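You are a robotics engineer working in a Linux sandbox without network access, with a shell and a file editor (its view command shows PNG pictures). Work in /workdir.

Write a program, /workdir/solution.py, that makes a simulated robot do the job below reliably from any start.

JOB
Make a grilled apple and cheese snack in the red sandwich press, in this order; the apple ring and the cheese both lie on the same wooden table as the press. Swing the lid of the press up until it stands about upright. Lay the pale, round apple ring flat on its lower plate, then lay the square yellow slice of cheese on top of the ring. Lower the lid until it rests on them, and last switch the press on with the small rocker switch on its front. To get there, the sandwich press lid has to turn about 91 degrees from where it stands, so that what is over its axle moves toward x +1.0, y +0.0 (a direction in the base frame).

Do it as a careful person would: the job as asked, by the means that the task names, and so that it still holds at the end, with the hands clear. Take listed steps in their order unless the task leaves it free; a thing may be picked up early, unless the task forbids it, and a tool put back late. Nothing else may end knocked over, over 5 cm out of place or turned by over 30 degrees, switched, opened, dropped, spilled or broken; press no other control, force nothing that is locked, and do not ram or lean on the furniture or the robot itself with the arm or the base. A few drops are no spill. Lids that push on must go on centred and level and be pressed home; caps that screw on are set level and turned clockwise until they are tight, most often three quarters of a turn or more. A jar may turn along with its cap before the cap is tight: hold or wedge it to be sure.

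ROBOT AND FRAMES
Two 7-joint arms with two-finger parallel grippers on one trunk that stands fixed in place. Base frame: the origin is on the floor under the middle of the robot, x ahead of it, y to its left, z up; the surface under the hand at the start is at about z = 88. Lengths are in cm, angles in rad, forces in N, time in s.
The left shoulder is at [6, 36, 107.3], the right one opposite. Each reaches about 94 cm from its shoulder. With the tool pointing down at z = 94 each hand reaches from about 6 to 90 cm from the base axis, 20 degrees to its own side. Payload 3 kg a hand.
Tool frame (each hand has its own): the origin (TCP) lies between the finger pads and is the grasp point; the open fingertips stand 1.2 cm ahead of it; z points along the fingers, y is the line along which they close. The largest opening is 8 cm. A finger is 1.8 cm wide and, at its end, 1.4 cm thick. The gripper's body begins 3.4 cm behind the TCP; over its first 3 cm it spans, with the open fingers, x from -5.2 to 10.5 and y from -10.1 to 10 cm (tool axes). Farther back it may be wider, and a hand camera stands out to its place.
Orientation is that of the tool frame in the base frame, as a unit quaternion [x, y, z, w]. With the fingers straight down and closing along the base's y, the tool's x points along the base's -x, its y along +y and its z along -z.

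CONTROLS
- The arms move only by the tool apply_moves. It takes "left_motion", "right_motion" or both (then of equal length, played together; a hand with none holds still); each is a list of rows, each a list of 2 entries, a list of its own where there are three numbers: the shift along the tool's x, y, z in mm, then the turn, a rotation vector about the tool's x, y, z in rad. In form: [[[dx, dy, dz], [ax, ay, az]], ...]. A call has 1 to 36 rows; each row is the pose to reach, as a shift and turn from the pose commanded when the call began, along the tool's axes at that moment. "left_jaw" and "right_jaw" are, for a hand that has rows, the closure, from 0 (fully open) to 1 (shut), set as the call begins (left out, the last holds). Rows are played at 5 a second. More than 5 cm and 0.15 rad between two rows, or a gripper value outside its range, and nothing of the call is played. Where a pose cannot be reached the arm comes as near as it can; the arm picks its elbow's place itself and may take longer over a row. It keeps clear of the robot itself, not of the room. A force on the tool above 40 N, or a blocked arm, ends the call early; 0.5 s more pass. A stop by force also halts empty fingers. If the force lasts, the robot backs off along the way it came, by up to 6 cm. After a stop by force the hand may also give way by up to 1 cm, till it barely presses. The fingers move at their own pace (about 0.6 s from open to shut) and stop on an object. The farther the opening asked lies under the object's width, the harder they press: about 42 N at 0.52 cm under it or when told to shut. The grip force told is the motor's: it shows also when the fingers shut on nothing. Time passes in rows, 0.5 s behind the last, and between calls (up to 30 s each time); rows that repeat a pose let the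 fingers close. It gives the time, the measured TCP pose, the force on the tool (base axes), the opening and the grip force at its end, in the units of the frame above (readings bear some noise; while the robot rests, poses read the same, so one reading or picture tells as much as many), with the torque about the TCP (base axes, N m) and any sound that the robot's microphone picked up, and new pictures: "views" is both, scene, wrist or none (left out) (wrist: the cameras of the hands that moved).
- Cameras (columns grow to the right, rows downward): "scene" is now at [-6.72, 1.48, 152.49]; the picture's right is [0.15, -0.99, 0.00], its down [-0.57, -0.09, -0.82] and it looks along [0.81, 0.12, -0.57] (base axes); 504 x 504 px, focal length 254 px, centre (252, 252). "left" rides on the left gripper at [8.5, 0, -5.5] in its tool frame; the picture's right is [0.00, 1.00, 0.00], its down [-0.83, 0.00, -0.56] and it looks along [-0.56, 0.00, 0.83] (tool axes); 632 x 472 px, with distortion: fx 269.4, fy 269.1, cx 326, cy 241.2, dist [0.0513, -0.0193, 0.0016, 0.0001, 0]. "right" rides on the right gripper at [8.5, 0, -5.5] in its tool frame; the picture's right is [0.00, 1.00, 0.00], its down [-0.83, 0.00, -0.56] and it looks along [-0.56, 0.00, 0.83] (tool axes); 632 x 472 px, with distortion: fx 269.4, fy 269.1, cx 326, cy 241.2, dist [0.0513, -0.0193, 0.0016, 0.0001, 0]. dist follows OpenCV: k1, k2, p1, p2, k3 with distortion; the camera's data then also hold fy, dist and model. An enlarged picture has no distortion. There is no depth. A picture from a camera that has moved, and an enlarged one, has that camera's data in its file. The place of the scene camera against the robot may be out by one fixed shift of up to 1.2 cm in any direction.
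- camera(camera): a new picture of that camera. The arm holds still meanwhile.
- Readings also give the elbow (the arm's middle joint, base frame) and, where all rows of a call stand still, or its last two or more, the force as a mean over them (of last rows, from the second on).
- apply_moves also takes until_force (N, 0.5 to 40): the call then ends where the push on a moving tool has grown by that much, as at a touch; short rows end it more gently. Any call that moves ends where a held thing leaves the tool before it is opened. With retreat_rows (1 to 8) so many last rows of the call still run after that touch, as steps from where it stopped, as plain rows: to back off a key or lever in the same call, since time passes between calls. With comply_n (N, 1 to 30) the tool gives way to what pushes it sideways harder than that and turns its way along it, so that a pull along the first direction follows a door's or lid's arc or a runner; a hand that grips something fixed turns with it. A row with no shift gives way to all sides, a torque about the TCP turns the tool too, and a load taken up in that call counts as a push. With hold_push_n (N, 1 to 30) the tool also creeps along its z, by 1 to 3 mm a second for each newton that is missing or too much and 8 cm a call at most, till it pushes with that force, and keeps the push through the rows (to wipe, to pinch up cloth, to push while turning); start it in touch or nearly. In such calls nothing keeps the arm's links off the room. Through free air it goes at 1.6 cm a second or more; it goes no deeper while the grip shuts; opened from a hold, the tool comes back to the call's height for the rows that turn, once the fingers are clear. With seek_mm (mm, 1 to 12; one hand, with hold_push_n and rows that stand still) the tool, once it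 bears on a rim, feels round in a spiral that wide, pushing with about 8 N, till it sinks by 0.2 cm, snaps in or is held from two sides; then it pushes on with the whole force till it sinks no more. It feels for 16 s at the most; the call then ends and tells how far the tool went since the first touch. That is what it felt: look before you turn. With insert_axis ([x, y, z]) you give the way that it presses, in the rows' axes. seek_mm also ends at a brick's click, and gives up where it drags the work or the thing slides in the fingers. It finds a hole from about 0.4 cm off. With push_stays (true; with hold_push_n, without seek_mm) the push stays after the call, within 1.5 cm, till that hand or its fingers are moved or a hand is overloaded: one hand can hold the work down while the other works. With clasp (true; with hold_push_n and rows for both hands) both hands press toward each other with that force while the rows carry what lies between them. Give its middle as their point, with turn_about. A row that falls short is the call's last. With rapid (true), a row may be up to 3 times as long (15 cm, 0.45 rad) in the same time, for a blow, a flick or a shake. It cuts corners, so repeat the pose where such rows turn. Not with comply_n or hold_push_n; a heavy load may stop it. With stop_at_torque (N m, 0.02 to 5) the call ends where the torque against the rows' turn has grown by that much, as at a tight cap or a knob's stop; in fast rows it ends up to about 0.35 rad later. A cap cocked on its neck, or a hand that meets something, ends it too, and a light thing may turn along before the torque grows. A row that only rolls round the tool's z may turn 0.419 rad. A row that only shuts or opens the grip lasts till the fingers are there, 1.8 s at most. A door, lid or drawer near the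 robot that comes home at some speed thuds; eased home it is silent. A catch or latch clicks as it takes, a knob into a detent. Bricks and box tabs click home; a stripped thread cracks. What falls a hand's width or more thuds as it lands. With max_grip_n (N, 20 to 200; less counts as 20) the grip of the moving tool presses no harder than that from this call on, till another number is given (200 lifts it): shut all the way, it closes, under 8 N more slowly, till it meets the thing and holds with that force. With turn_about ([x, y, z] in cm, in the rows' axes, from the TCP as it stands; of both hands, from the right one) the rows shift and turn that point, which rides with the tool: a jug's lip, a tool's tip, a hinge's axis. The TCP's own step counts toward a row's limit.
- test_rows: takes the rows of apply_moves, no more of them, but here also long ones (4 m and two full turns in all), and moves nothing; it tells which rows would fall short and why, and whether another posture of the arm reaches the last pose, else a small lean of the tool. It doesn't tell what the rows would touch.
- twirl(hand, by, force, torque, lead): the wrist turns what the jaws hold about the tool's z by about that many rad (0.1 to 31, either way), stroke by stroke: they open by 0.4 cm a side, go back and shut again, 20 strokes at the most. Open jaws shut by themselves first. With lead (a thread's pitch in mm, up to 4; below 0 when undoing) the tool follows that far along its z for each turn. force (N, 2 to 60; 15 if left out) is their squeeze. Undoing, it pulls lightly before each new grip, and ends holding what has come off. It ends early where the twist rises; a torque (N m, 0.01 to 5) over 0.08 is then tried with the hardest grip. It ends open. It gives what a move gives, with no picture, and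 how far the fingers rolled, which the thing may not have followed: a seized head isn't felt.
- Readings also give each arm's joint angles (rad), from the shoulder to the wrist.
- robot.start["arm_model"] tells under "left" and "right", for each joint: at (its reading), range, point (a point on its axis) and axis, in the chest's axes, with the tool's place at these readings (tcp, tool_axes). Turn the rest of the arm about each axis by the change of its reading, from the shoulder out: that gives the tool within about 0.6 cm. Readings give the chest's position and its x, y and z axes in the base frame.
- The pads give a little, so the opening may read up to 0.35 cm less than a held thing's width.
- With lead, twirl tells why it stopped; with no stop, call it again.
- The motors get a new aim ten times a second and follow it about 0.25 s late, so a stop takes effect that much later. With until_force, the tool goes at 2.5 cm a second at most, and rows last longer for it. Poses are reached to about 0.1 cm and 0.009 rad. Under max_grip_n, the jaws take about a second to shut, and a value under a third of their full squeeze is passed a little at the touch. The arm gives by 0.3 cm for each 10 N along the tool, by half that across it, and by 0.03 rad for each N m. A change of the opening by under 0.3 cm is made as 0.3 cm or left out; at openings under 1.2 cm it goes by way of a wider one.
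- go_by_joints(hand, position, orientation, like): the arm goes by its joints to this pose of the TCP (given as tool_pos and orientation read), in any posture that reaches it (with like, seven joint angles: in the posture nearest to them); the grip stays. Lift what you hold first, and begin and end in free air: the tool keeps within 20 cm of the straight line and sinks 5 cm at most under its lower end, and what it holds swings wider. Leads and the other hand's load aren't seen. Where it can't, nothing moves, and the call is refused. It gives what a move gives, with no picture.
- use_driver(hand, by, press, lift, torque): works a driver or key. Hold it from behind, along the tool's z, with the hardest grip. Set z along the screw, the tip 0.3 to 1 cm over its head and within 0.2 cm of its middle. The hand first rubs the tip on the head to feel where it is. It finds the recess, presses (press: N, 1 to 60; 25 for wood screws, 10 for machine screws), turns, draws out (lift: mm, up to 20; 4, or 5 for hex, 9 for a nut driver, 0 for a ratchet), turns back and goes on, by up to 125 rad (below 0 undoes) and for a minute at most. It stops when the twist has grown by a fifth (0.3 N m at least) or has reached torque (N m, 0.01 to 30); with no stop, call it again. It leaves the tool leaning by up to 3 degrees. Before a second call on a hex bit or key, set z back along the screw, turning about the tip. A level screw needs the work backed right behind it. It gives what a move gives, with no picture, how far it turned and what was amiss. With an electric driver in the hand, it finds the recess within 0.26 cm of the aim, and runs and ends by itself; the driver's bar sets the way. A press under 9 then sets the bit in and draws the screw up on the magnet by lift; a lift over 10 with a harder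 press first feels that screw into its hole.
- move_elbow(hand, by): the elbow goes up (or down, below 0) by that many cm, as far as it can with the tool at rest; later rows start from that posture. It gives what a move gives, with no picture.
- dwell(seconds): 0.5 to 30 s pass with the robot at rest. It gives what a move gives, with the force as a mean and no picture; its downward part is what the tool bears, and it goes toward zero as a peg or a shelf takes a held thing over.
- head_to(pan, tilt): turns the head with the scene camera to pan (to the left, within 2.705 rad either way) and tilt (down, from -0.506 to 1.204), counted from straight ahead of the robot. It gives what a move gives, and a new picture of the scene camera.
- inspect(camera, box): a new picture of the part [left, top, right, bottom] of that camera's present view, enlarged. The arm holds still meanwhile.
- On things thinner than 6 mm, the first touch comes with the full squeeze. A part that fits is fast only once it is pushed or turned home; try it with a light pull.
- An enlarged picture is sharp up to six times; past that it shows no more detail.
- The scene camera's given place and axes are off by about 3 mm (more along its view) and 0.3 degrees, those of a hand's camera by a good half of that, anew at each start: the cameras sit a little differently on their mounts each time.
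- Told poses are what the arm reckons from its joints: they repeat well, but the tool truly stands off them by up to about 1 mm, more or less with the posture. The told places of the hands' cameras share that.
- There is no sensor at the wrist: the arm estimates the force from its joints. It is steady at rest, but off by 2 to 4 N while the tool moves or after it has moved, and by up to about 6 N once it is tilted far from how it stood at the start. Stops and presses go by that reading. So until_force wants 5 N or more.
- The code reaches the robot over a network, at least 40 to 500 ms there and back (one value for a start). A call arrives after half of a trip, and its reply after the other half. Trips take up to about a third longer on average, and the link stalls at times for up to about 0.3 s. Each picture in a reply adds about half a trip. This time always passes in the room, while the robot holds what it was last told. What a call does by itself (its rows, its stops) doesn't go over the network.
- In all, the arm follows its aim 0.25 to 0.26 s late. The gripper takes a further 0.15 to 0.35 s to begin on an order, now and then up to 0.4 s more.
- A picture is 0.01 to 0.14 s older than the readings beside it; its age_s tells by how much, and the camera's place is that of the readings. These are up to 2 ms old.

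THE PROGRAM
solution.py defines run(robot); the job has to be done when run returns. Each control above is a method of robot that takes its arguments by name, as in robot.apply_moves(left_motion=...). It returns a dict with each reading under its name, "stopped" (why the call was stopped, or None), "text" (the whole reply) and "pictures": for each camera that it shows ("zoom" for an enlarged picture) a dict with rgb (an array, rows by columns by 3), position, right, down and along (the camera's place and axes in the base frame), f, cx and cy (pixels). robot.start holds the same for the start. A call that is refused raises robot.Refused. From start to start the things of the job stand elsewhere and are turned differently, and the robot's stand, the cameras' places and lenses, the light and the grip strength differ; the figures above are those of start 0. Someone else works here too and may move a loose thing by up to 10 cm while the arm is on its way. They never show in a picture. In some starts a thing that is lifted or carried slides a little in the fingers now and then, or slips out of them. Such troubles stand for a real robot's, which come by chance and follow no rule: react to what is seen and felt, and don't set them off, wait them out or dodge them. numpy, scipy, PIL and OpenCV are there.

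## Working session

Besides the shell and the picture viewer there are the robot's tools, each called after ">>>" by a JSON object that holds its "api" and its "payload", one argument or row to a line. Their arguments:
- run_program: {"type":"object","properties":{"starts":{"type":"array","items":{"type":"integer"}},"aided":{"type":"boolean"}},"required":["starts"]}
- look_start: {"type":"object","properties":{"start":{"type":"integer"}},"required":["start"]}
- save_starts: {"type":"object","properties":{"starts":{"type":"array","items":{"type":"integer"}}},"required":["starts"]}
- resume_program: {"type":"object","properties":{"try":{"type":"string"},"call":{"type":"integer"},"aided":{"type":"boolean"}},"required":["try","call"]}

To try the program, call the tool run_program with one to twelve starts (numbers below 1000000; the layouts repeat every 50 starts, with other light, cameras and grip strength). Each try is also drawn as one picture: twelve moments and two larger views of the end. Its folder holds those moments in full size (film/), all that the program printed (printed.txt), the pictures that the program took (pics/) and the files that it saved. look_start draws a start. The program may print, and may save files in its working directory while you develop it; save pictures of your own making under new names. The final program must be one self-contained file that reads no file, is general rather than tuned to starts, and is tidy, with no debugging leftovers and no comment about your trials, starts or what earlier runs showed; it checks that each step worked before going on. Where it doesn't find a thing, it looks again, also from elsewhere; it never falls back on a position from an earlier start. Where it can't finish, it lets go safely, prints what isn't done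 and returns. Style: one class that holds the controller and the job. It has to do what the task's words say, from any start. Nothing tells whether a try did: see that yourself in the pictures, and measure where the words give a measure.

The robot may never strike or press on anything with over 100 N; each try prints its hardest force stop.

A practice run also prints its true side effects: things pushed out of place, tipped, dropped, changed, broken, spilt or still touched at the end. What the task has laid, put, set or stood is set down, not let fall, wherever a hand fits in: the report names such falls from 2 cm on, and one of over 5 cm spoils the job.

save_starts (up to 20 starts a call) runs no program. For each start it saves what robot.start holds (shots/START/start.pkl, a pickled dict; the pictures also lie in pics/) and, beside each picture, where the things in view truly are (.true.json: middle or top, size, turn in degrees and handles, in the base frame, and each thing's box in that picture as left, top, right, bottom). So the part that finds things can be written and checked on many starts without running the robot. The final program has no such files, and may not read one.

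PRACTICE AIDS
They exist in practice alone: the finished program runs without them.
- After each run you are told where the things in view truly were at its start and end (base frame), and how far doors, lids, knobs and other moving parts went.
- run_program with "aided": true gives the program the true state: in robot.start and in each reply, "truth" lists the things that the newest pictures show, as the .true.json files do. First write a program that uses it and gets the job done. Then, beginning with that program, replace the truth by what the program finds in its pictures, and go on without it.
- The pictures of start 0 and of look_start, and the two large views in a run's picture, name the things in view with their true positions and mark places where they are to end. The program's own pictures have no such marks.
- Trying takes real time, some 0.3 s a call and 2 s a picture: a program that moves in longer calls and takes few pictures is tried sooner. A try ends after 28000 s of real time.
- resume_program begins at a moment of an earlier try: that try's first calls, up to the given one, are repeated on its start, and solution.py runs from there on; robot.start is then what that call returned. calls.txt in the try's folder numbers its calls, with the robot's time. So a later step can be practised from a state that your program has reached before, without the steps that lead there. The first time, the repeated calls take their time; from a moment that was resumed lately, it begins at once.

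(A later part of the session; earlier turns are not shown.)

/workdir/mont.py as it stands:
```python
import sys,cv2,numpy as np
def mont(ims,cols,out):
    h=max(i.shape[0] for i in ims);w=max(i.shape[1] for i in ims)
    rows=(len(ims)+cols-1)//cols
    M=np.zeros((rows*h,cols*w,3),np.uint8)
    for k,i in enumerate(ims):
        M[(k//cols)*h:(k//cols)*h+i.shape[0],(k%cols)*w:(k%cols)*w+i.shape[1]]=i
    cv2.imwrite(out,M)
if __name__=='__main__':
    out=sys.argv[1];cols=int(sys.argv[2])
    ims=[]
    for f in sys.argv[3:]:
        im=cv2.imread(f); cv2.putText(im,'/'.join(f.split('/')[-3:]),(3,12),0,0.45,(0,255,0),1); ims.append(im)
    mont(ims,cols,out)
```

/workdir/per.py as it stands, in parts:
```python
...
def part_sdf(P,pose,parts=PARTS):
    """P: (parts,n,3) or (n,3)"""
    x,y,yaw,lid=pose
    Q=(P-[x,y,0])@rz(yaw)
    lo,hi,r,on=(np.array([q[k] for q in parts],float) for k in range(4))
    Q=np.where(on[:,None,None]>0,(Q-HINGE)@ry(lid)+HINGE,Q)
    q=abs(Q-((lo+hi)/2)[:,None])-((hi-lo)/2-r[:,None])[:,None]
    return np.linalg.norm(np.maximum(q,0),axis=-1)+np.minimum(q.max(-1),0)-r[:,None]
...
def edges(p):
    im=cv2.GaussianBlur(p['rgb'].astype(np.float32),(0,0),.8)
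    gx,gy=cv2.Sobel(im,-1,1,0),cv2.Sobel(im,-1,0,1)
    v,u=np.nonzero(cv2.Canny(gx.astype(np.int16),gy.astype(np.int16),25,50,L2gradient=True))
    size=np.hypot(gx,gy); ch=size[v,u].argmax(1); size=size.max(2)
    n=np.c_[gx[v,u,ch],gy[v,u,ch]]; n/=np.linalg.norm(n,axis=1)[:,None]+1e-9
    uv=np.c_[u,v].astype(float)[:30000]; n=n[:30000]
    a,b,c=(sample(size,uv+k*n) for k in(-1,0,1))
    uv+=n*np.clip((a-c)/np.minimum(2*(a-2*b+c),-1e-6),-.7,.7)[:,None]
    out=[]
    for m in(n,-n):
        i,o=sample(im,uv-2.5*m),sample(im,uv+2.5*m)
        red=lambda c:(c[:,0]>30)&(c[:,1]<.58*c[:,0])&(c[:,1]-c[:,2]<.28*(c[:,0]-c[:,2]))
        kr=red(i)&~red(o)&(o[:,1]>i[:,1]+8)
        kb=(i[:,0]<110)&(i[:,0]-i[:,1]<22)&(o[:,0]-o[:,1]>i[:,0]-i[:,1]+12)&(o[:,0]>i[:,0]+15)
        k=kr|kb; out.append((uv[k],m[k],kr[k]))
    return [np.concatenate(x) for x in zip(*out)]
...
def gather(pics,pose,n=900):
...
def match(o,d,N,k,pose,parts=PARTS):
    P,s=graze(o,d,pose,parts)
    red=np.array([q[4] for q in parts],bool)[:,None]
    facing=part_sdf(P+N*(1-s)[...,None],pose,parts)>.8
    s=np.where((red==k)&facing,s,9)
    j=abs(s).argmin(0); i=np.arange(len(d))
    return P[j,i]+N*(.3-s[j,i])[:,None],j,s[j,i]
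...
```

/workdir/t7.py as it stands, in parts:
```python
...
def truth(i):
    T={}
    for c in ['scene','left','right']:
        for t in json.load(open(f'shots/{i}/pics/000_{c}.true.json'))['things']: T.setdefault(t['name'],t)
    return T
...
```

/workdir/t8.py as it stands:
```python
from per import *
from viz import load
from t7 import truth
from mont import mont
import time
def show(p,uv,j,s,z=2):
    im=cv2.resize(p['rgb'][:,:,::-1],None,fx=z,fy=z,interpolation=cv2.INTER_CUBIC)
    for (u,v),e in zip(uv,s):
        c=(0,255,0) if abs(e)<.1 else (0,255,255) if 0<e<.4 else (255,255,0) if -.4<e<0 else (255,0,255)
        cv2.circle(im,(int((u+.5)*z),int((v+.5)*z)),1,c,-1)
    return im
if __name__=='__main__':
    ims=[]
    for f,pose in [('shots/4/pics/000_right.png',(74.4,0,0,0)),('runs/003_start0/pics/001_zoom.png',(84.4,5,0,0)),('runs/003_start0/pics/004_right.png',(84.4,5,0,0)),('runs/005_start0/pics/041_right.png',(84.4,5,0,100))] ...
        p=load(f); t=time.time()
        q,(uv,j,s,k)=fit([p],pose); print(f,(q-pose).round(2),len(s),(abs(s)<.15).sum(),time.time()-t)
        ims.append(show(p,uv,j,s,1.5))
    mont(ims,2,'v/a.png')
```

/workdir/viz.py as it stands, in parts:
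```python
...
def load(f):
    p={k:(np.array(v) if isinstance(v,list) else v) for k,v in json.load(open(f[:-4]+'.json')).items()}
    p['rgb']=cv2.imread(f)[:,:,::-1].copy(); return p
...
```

View /workdir/v/a.png

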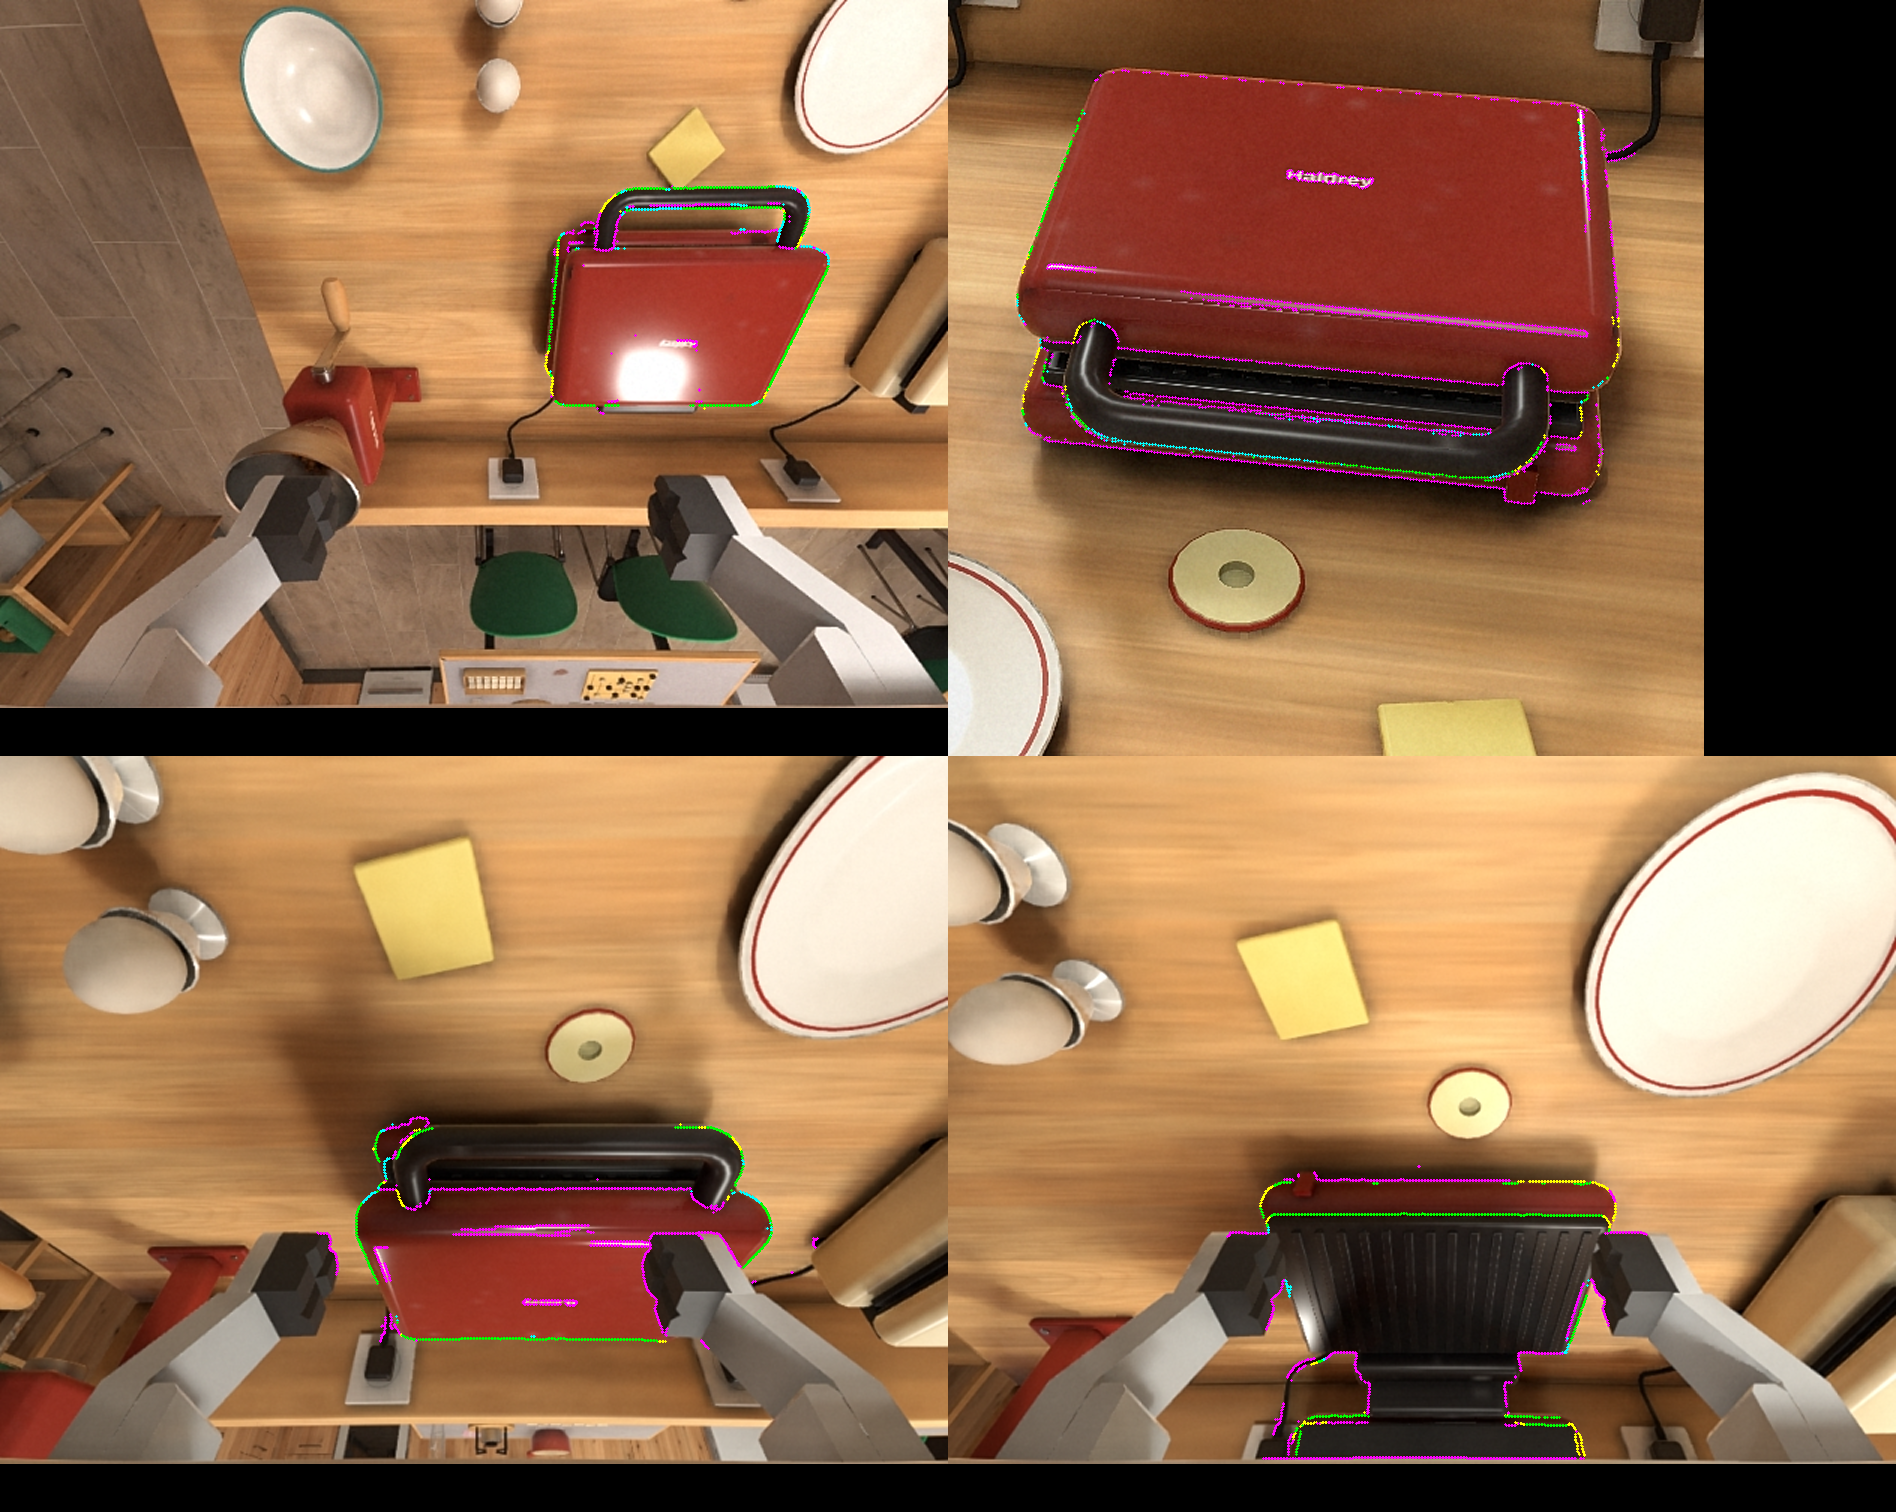

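```bash
cd /workdir; sed -i 's/kr=red(i)&~red(o)&(o\[:,1\]>i\[:,1\]+8)/kr=red(i)\&~red(o)/' per.py; cat > t9.py <<'EOF'
from per import *
from viz import load
from t7 import truth
from t8 import show
from mont import mont
import glob,pickle,sys
from multiprocessing import Pool
def mk(v):
    (bx0,bx1,by,bz0,bz1,br, px0,px1,py,pz1,pr, lx0,lx1,ly,lz0,lz1,lr, ux0,ux1,uy,uz0, hx,hz,hr,hy,az)=v
    return [((bx0,-by,bz0),(bx1,by,bz1),br,0,1),((px0,-py,91.5),(px1,py,pz1),pr,0,0),((lx0,-ly,lz0),(lx1,ly,lz1),lr,1,1),((ux0,-uy,uz0),(ux1,uy,97),pr,1,0),
      ((hx-hr,-hy,hz-hr),(hx+hr,hy,hz+hr),hr,1,0),((hx,hy-hr,az-hr),(-23,hy+hr,az+hr),hr,1,0),((hx,-hy-hr,az-hr),(-23,-hy+hr,az+hr),hr,1,0)]
names='bx0,bx1,by,bz0,bz1,br,px0,px1,py,pz1,pr,lx0,lx1,ly,lz0,lz1,lr,ux0,ux1,uy,uz0,hx,hz,hr,hy,az'.split(',')
v0=np.array([-24.95,-2,14.6,88.9,92.7,1.2,-23.9,-3.1,13.7,93.8,.3,-24.95,-2,14.6,95.5,99.6,1.4,-23.9,-3.1,13.7,94.75,-30.1,96.5,1.1,10,96.8])
def data():
    D=[]
    for i in range(35):
        pv=truth(i)['sandwich press lid']['pivot']
        for c in('left','right'): D.append((f'shots/{i}/pics/000_{c}.png',(pv[0],pv[1],0,0)))
    for n in('004_right','007_right','010_right','016_left','021_right'): D.append((f'runs/003_start0/pics/{n}.png',(84.4,5,0,0)))
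    for n in(41,43,47,52,56,58,67): D.append((f'runs/005_start0/pics/{n:03d}_right.png',(84.4,5,0,100)))
    for n in(94,96,97,98): D.append((f'runs/007_start0/pics/{n:03d}_left.png',(84.4,5,0,3.1)))
    return D
def g(a): 
    p=load(a[0]); return gather([p],np.array(a[1],float),500)
def step(a):
    (o,d,N,k,uv),pose,v,sc=a; parts=mk(v); pose=np.array(pose,float)
    P,j,s=match(o,d,N,k,pose,parts); i=np.arange(len(d)); w=1/(1+(s/sc)**2)**2
    s0=part_sdf(P,pose,parts)[j,i]
    J=np.stack([(part_sdf(P,pose,mk(v+e))[j,i]-s0)/.01 for e in np.eye(len(v))*.01],1)
    return (J.T*w)@J,(J.T*w)@s
if __name__=='__main__':
    D=data()
    with Pool() as pl:
        G=pl.map(g,D); v=v0.copy()
        for sc in(.6,.6,.5,.4,.4,.3,.3,.25,.25,.2,.2,.2,.15,.15):
            R=pl.map(step,[(x,a[1],v,sc) for x,a in zip(G,D)]); W=[1 if 'shots' in a[0] else 4 for a in D]
            H=sum(r[0]*w for r,w in zip(R,W));b=sum(r[1]*w for r,w in zip(R,W))
            v-=np.linalg.solve(H+np.eye(len(v))*5,b+5*(v-v0))
    print({n:(round(a,2),int(h)) for n,a,h in zip(names,v,np.diag(H))})
    pickle.dump(mk(v),open('parts.pkl','wb'))
    ims=[]
    for k in(9,70,71,73,74,75,76,78,82):
        o,d,N,kk,uv=G[k]; P,j,s=match(o,d,N,kk,np.array(D[k][1],float),mk(v)); ims.append(show(load(D[k][0]),uv[s<5],j,s[s<5],1))
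    mont(ims,3,'v/a.png')
EOF
nproc; time OMP_NUM_THREADS=1 python3 t9.py
```

```text
2
{'bx0': (np.float64(-24.92), 3158), 'bx1': (np.float64(-1.74), 39), 'by': (np.float64(14.87), 2208), 'bz0': (np.float64(88.98), 1705), 'bz1': (np.float64(92.61), 169), 'br': (np.float64(1.76), 893), 'px0': (np.float64(-23.64), 3316), 'px1': (np.float64(-3.15), 30), 'py': (np.float64(14.1), 739), 'pz1': (np.float64(93.81), 692), 'pr': (np.float64(1.4), 793), 'lx0': (np.float64(-24.68), 2355), 'lx1': (np.float64(-2.15), 1634), 'ly': (np.float64(14.8), 3876), 'lz0': (np.float64(95.53), 1313), 'lz1': (np.float64(99.94), 2672), 'lr': (np.float64(1.57), 1656), 'ux0': (np.float64(-24.93), 312), 'ux1': (np.float64(-3.07), 344), 'uy': (np.float64(13.65), 121), 'uz0': (np.float64(94.64), 131), 'hx': (np.float64(-30.03), 4794), 'hz': (np.float64(96.53), 969), 'hr': (np.float64(1.03), 7711), 'hy': (np.float64(10.39), 2331), 'az': (np.float64(96.91), 489)}
real	0m39.602s
user	1m7.635s
sys	0m0.690s
```

View /workdir/v/a.png

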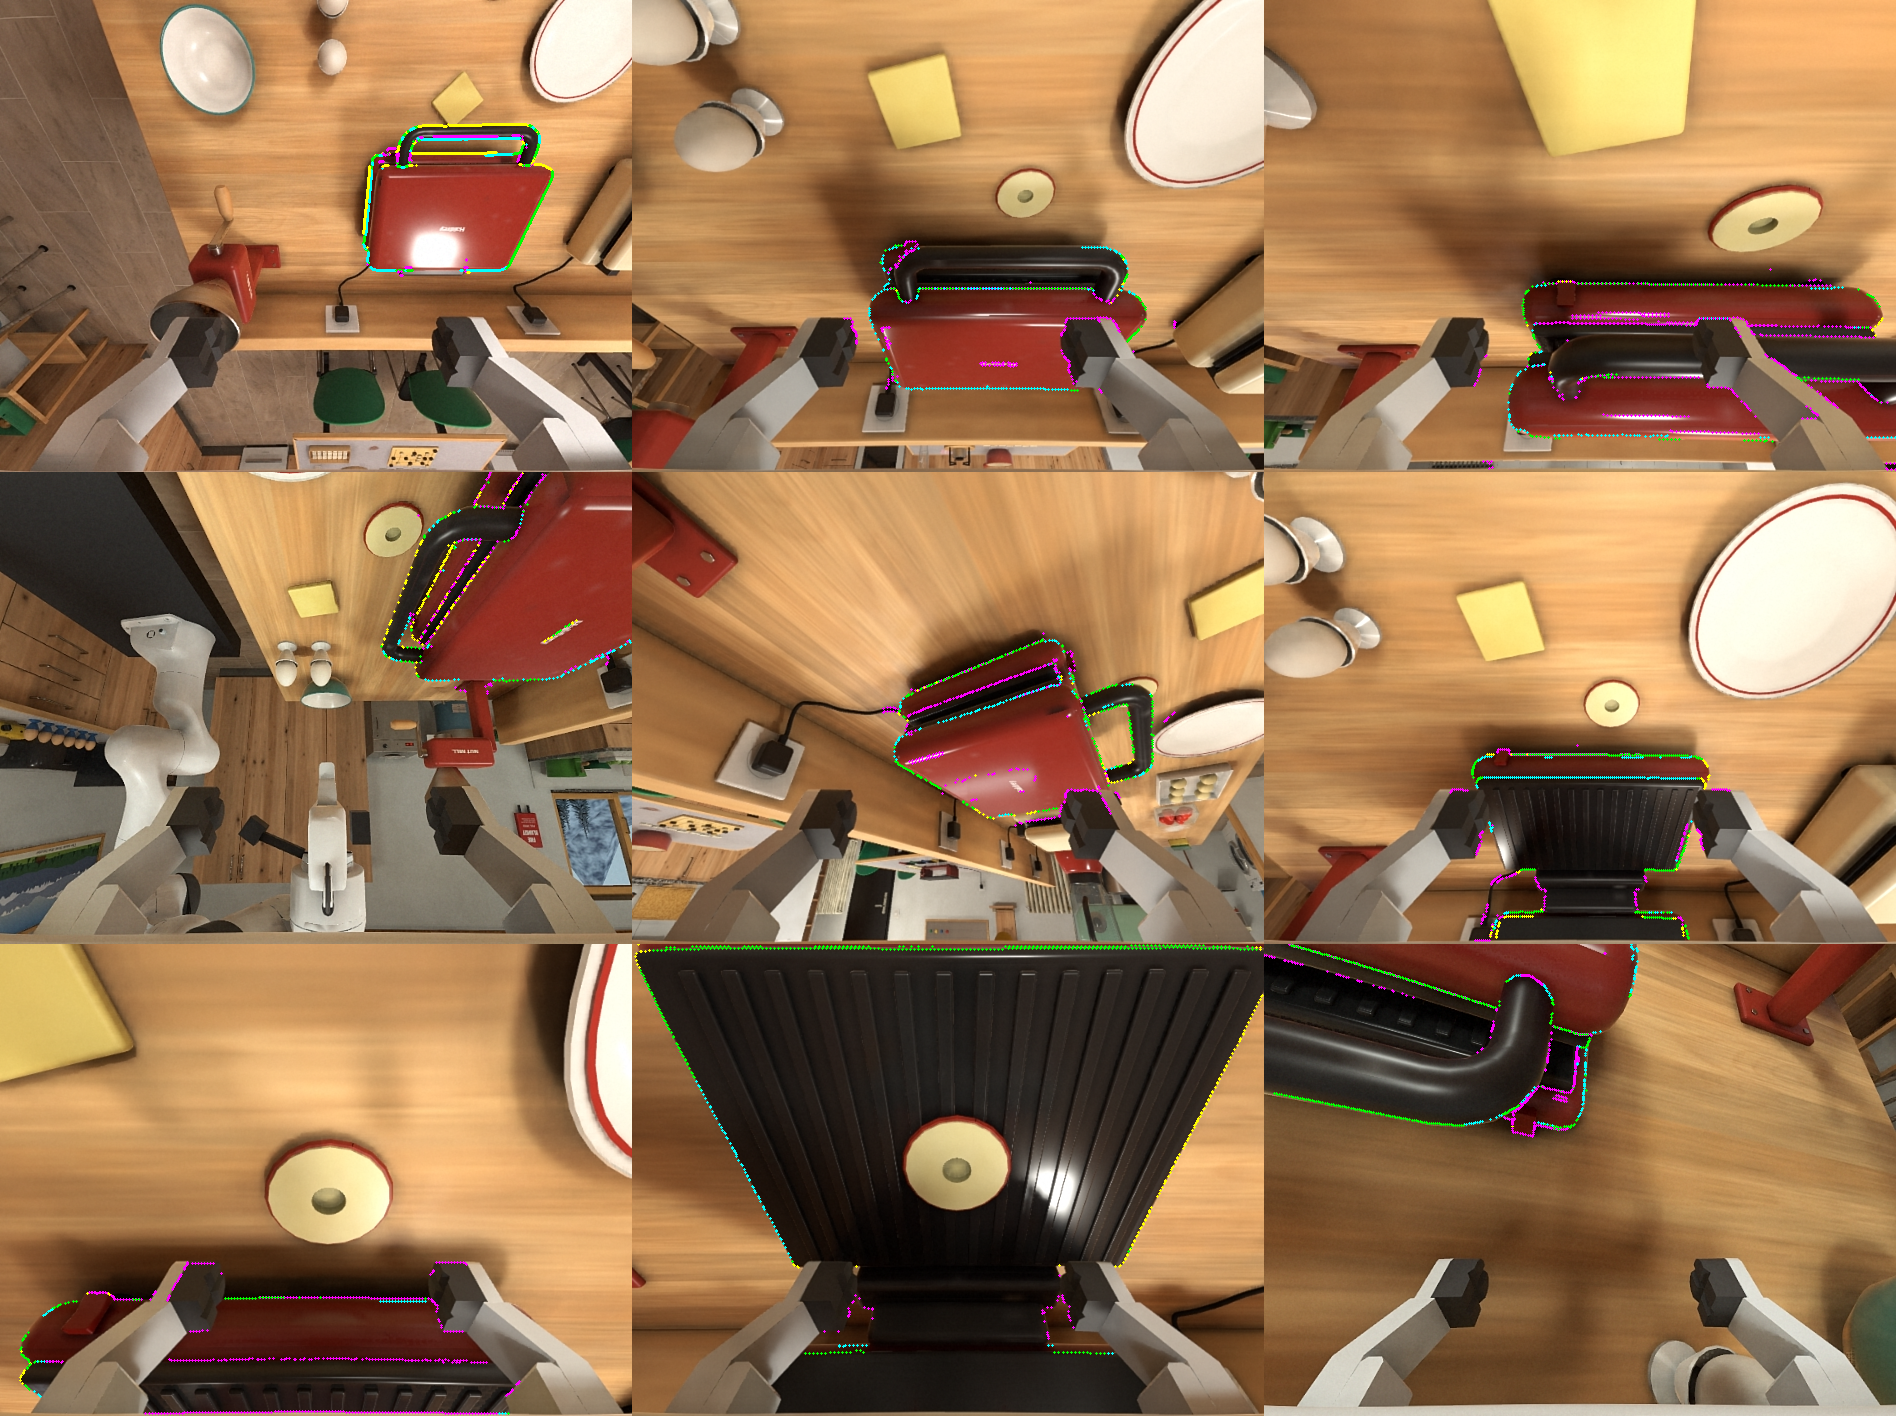

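```bash
cd /workdir; python3 - <<'EOF'
s=open('t9.py').read()
a=s.index('def mk(v):'); b=s.index('def data():')
s=s[:a]+'''def mk(v):
    (x0,x1,y,bz0,bz1,br, px0,px1,py,pz0,pz1, lz0,lz1,lr, uz0,uz1, hx,hz,hr,hy,az)=v; pr=.35
    return [((x0,-y,bz0),(x1,y,bz1),br,0,1),((px0,-py,pz0),(px1,py,pz1),pr,0,0),((x0,-y,lz0),(x1,y,lz1),lr,1,1),((px0,-py,uz0),(px1,py,uz1),pr,1,0),
      ((hx-hr,-hy,hz-hr),(hx+hr,hy,hz+hr),hr,1,0),((hx,hy-hr,az-hr),(-23,hy+hr,az+hr),hr,1,0),((hx,-hy-hr,az-hr),(-23,-hy+hr,az+hr),hr,1,0)]
names='x0,x1,y,bz0,bz1,br,px0,px1,py,pz0,pz1,lz0,lz1,lr,uz0,uz1,hx,hz,hr,hy,az'.split(',')
v0=np.array([-25,-2,14.75,88.9,92.7,1.6,-24,-3,13.75,92.6,93.8,95.5,99.8,1.6,94.7,95.7,-30.1,96.5,1.05,10.3,96.9])
'''+s[b:]
s=s.replace("round(a,2),int(h)","round(float(a),2),int(h)")
open('t9.py','w').write(s)
EOF
time OMP_NUM_THREADS=1 python3 t9.py
```

```text
{'x0': (-24.85, 5395), 'x1': (-2.07, 1640), 'y': (14.85, 6116), 'bz0': (88.99, 1678), 'bz1': (92.59, 150), 'br': (1.65, 859), 'px0': (-23.61, 3710), 'px1': (-3.24, 358), 'py': (13.67, 1454), 'pz0': (92.4, 1388), 'pz1': (93.5, 792), 'lz0': (95.55, 1324), 'lz1': (100.05, 2548), 'lr': (1.85, 1718), 'uz0': (94.78, 101), 'uz1': (95.77, 189), 'hx': (-30.03, 4791), 'hz': (96.54, 972), 'hr': (1.03, 7711), 'hy': (10.39, 2329), 'az': (96.91, 487)}
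real	0m35.164s
user	1m2.670s
sys	0m0.657s
```

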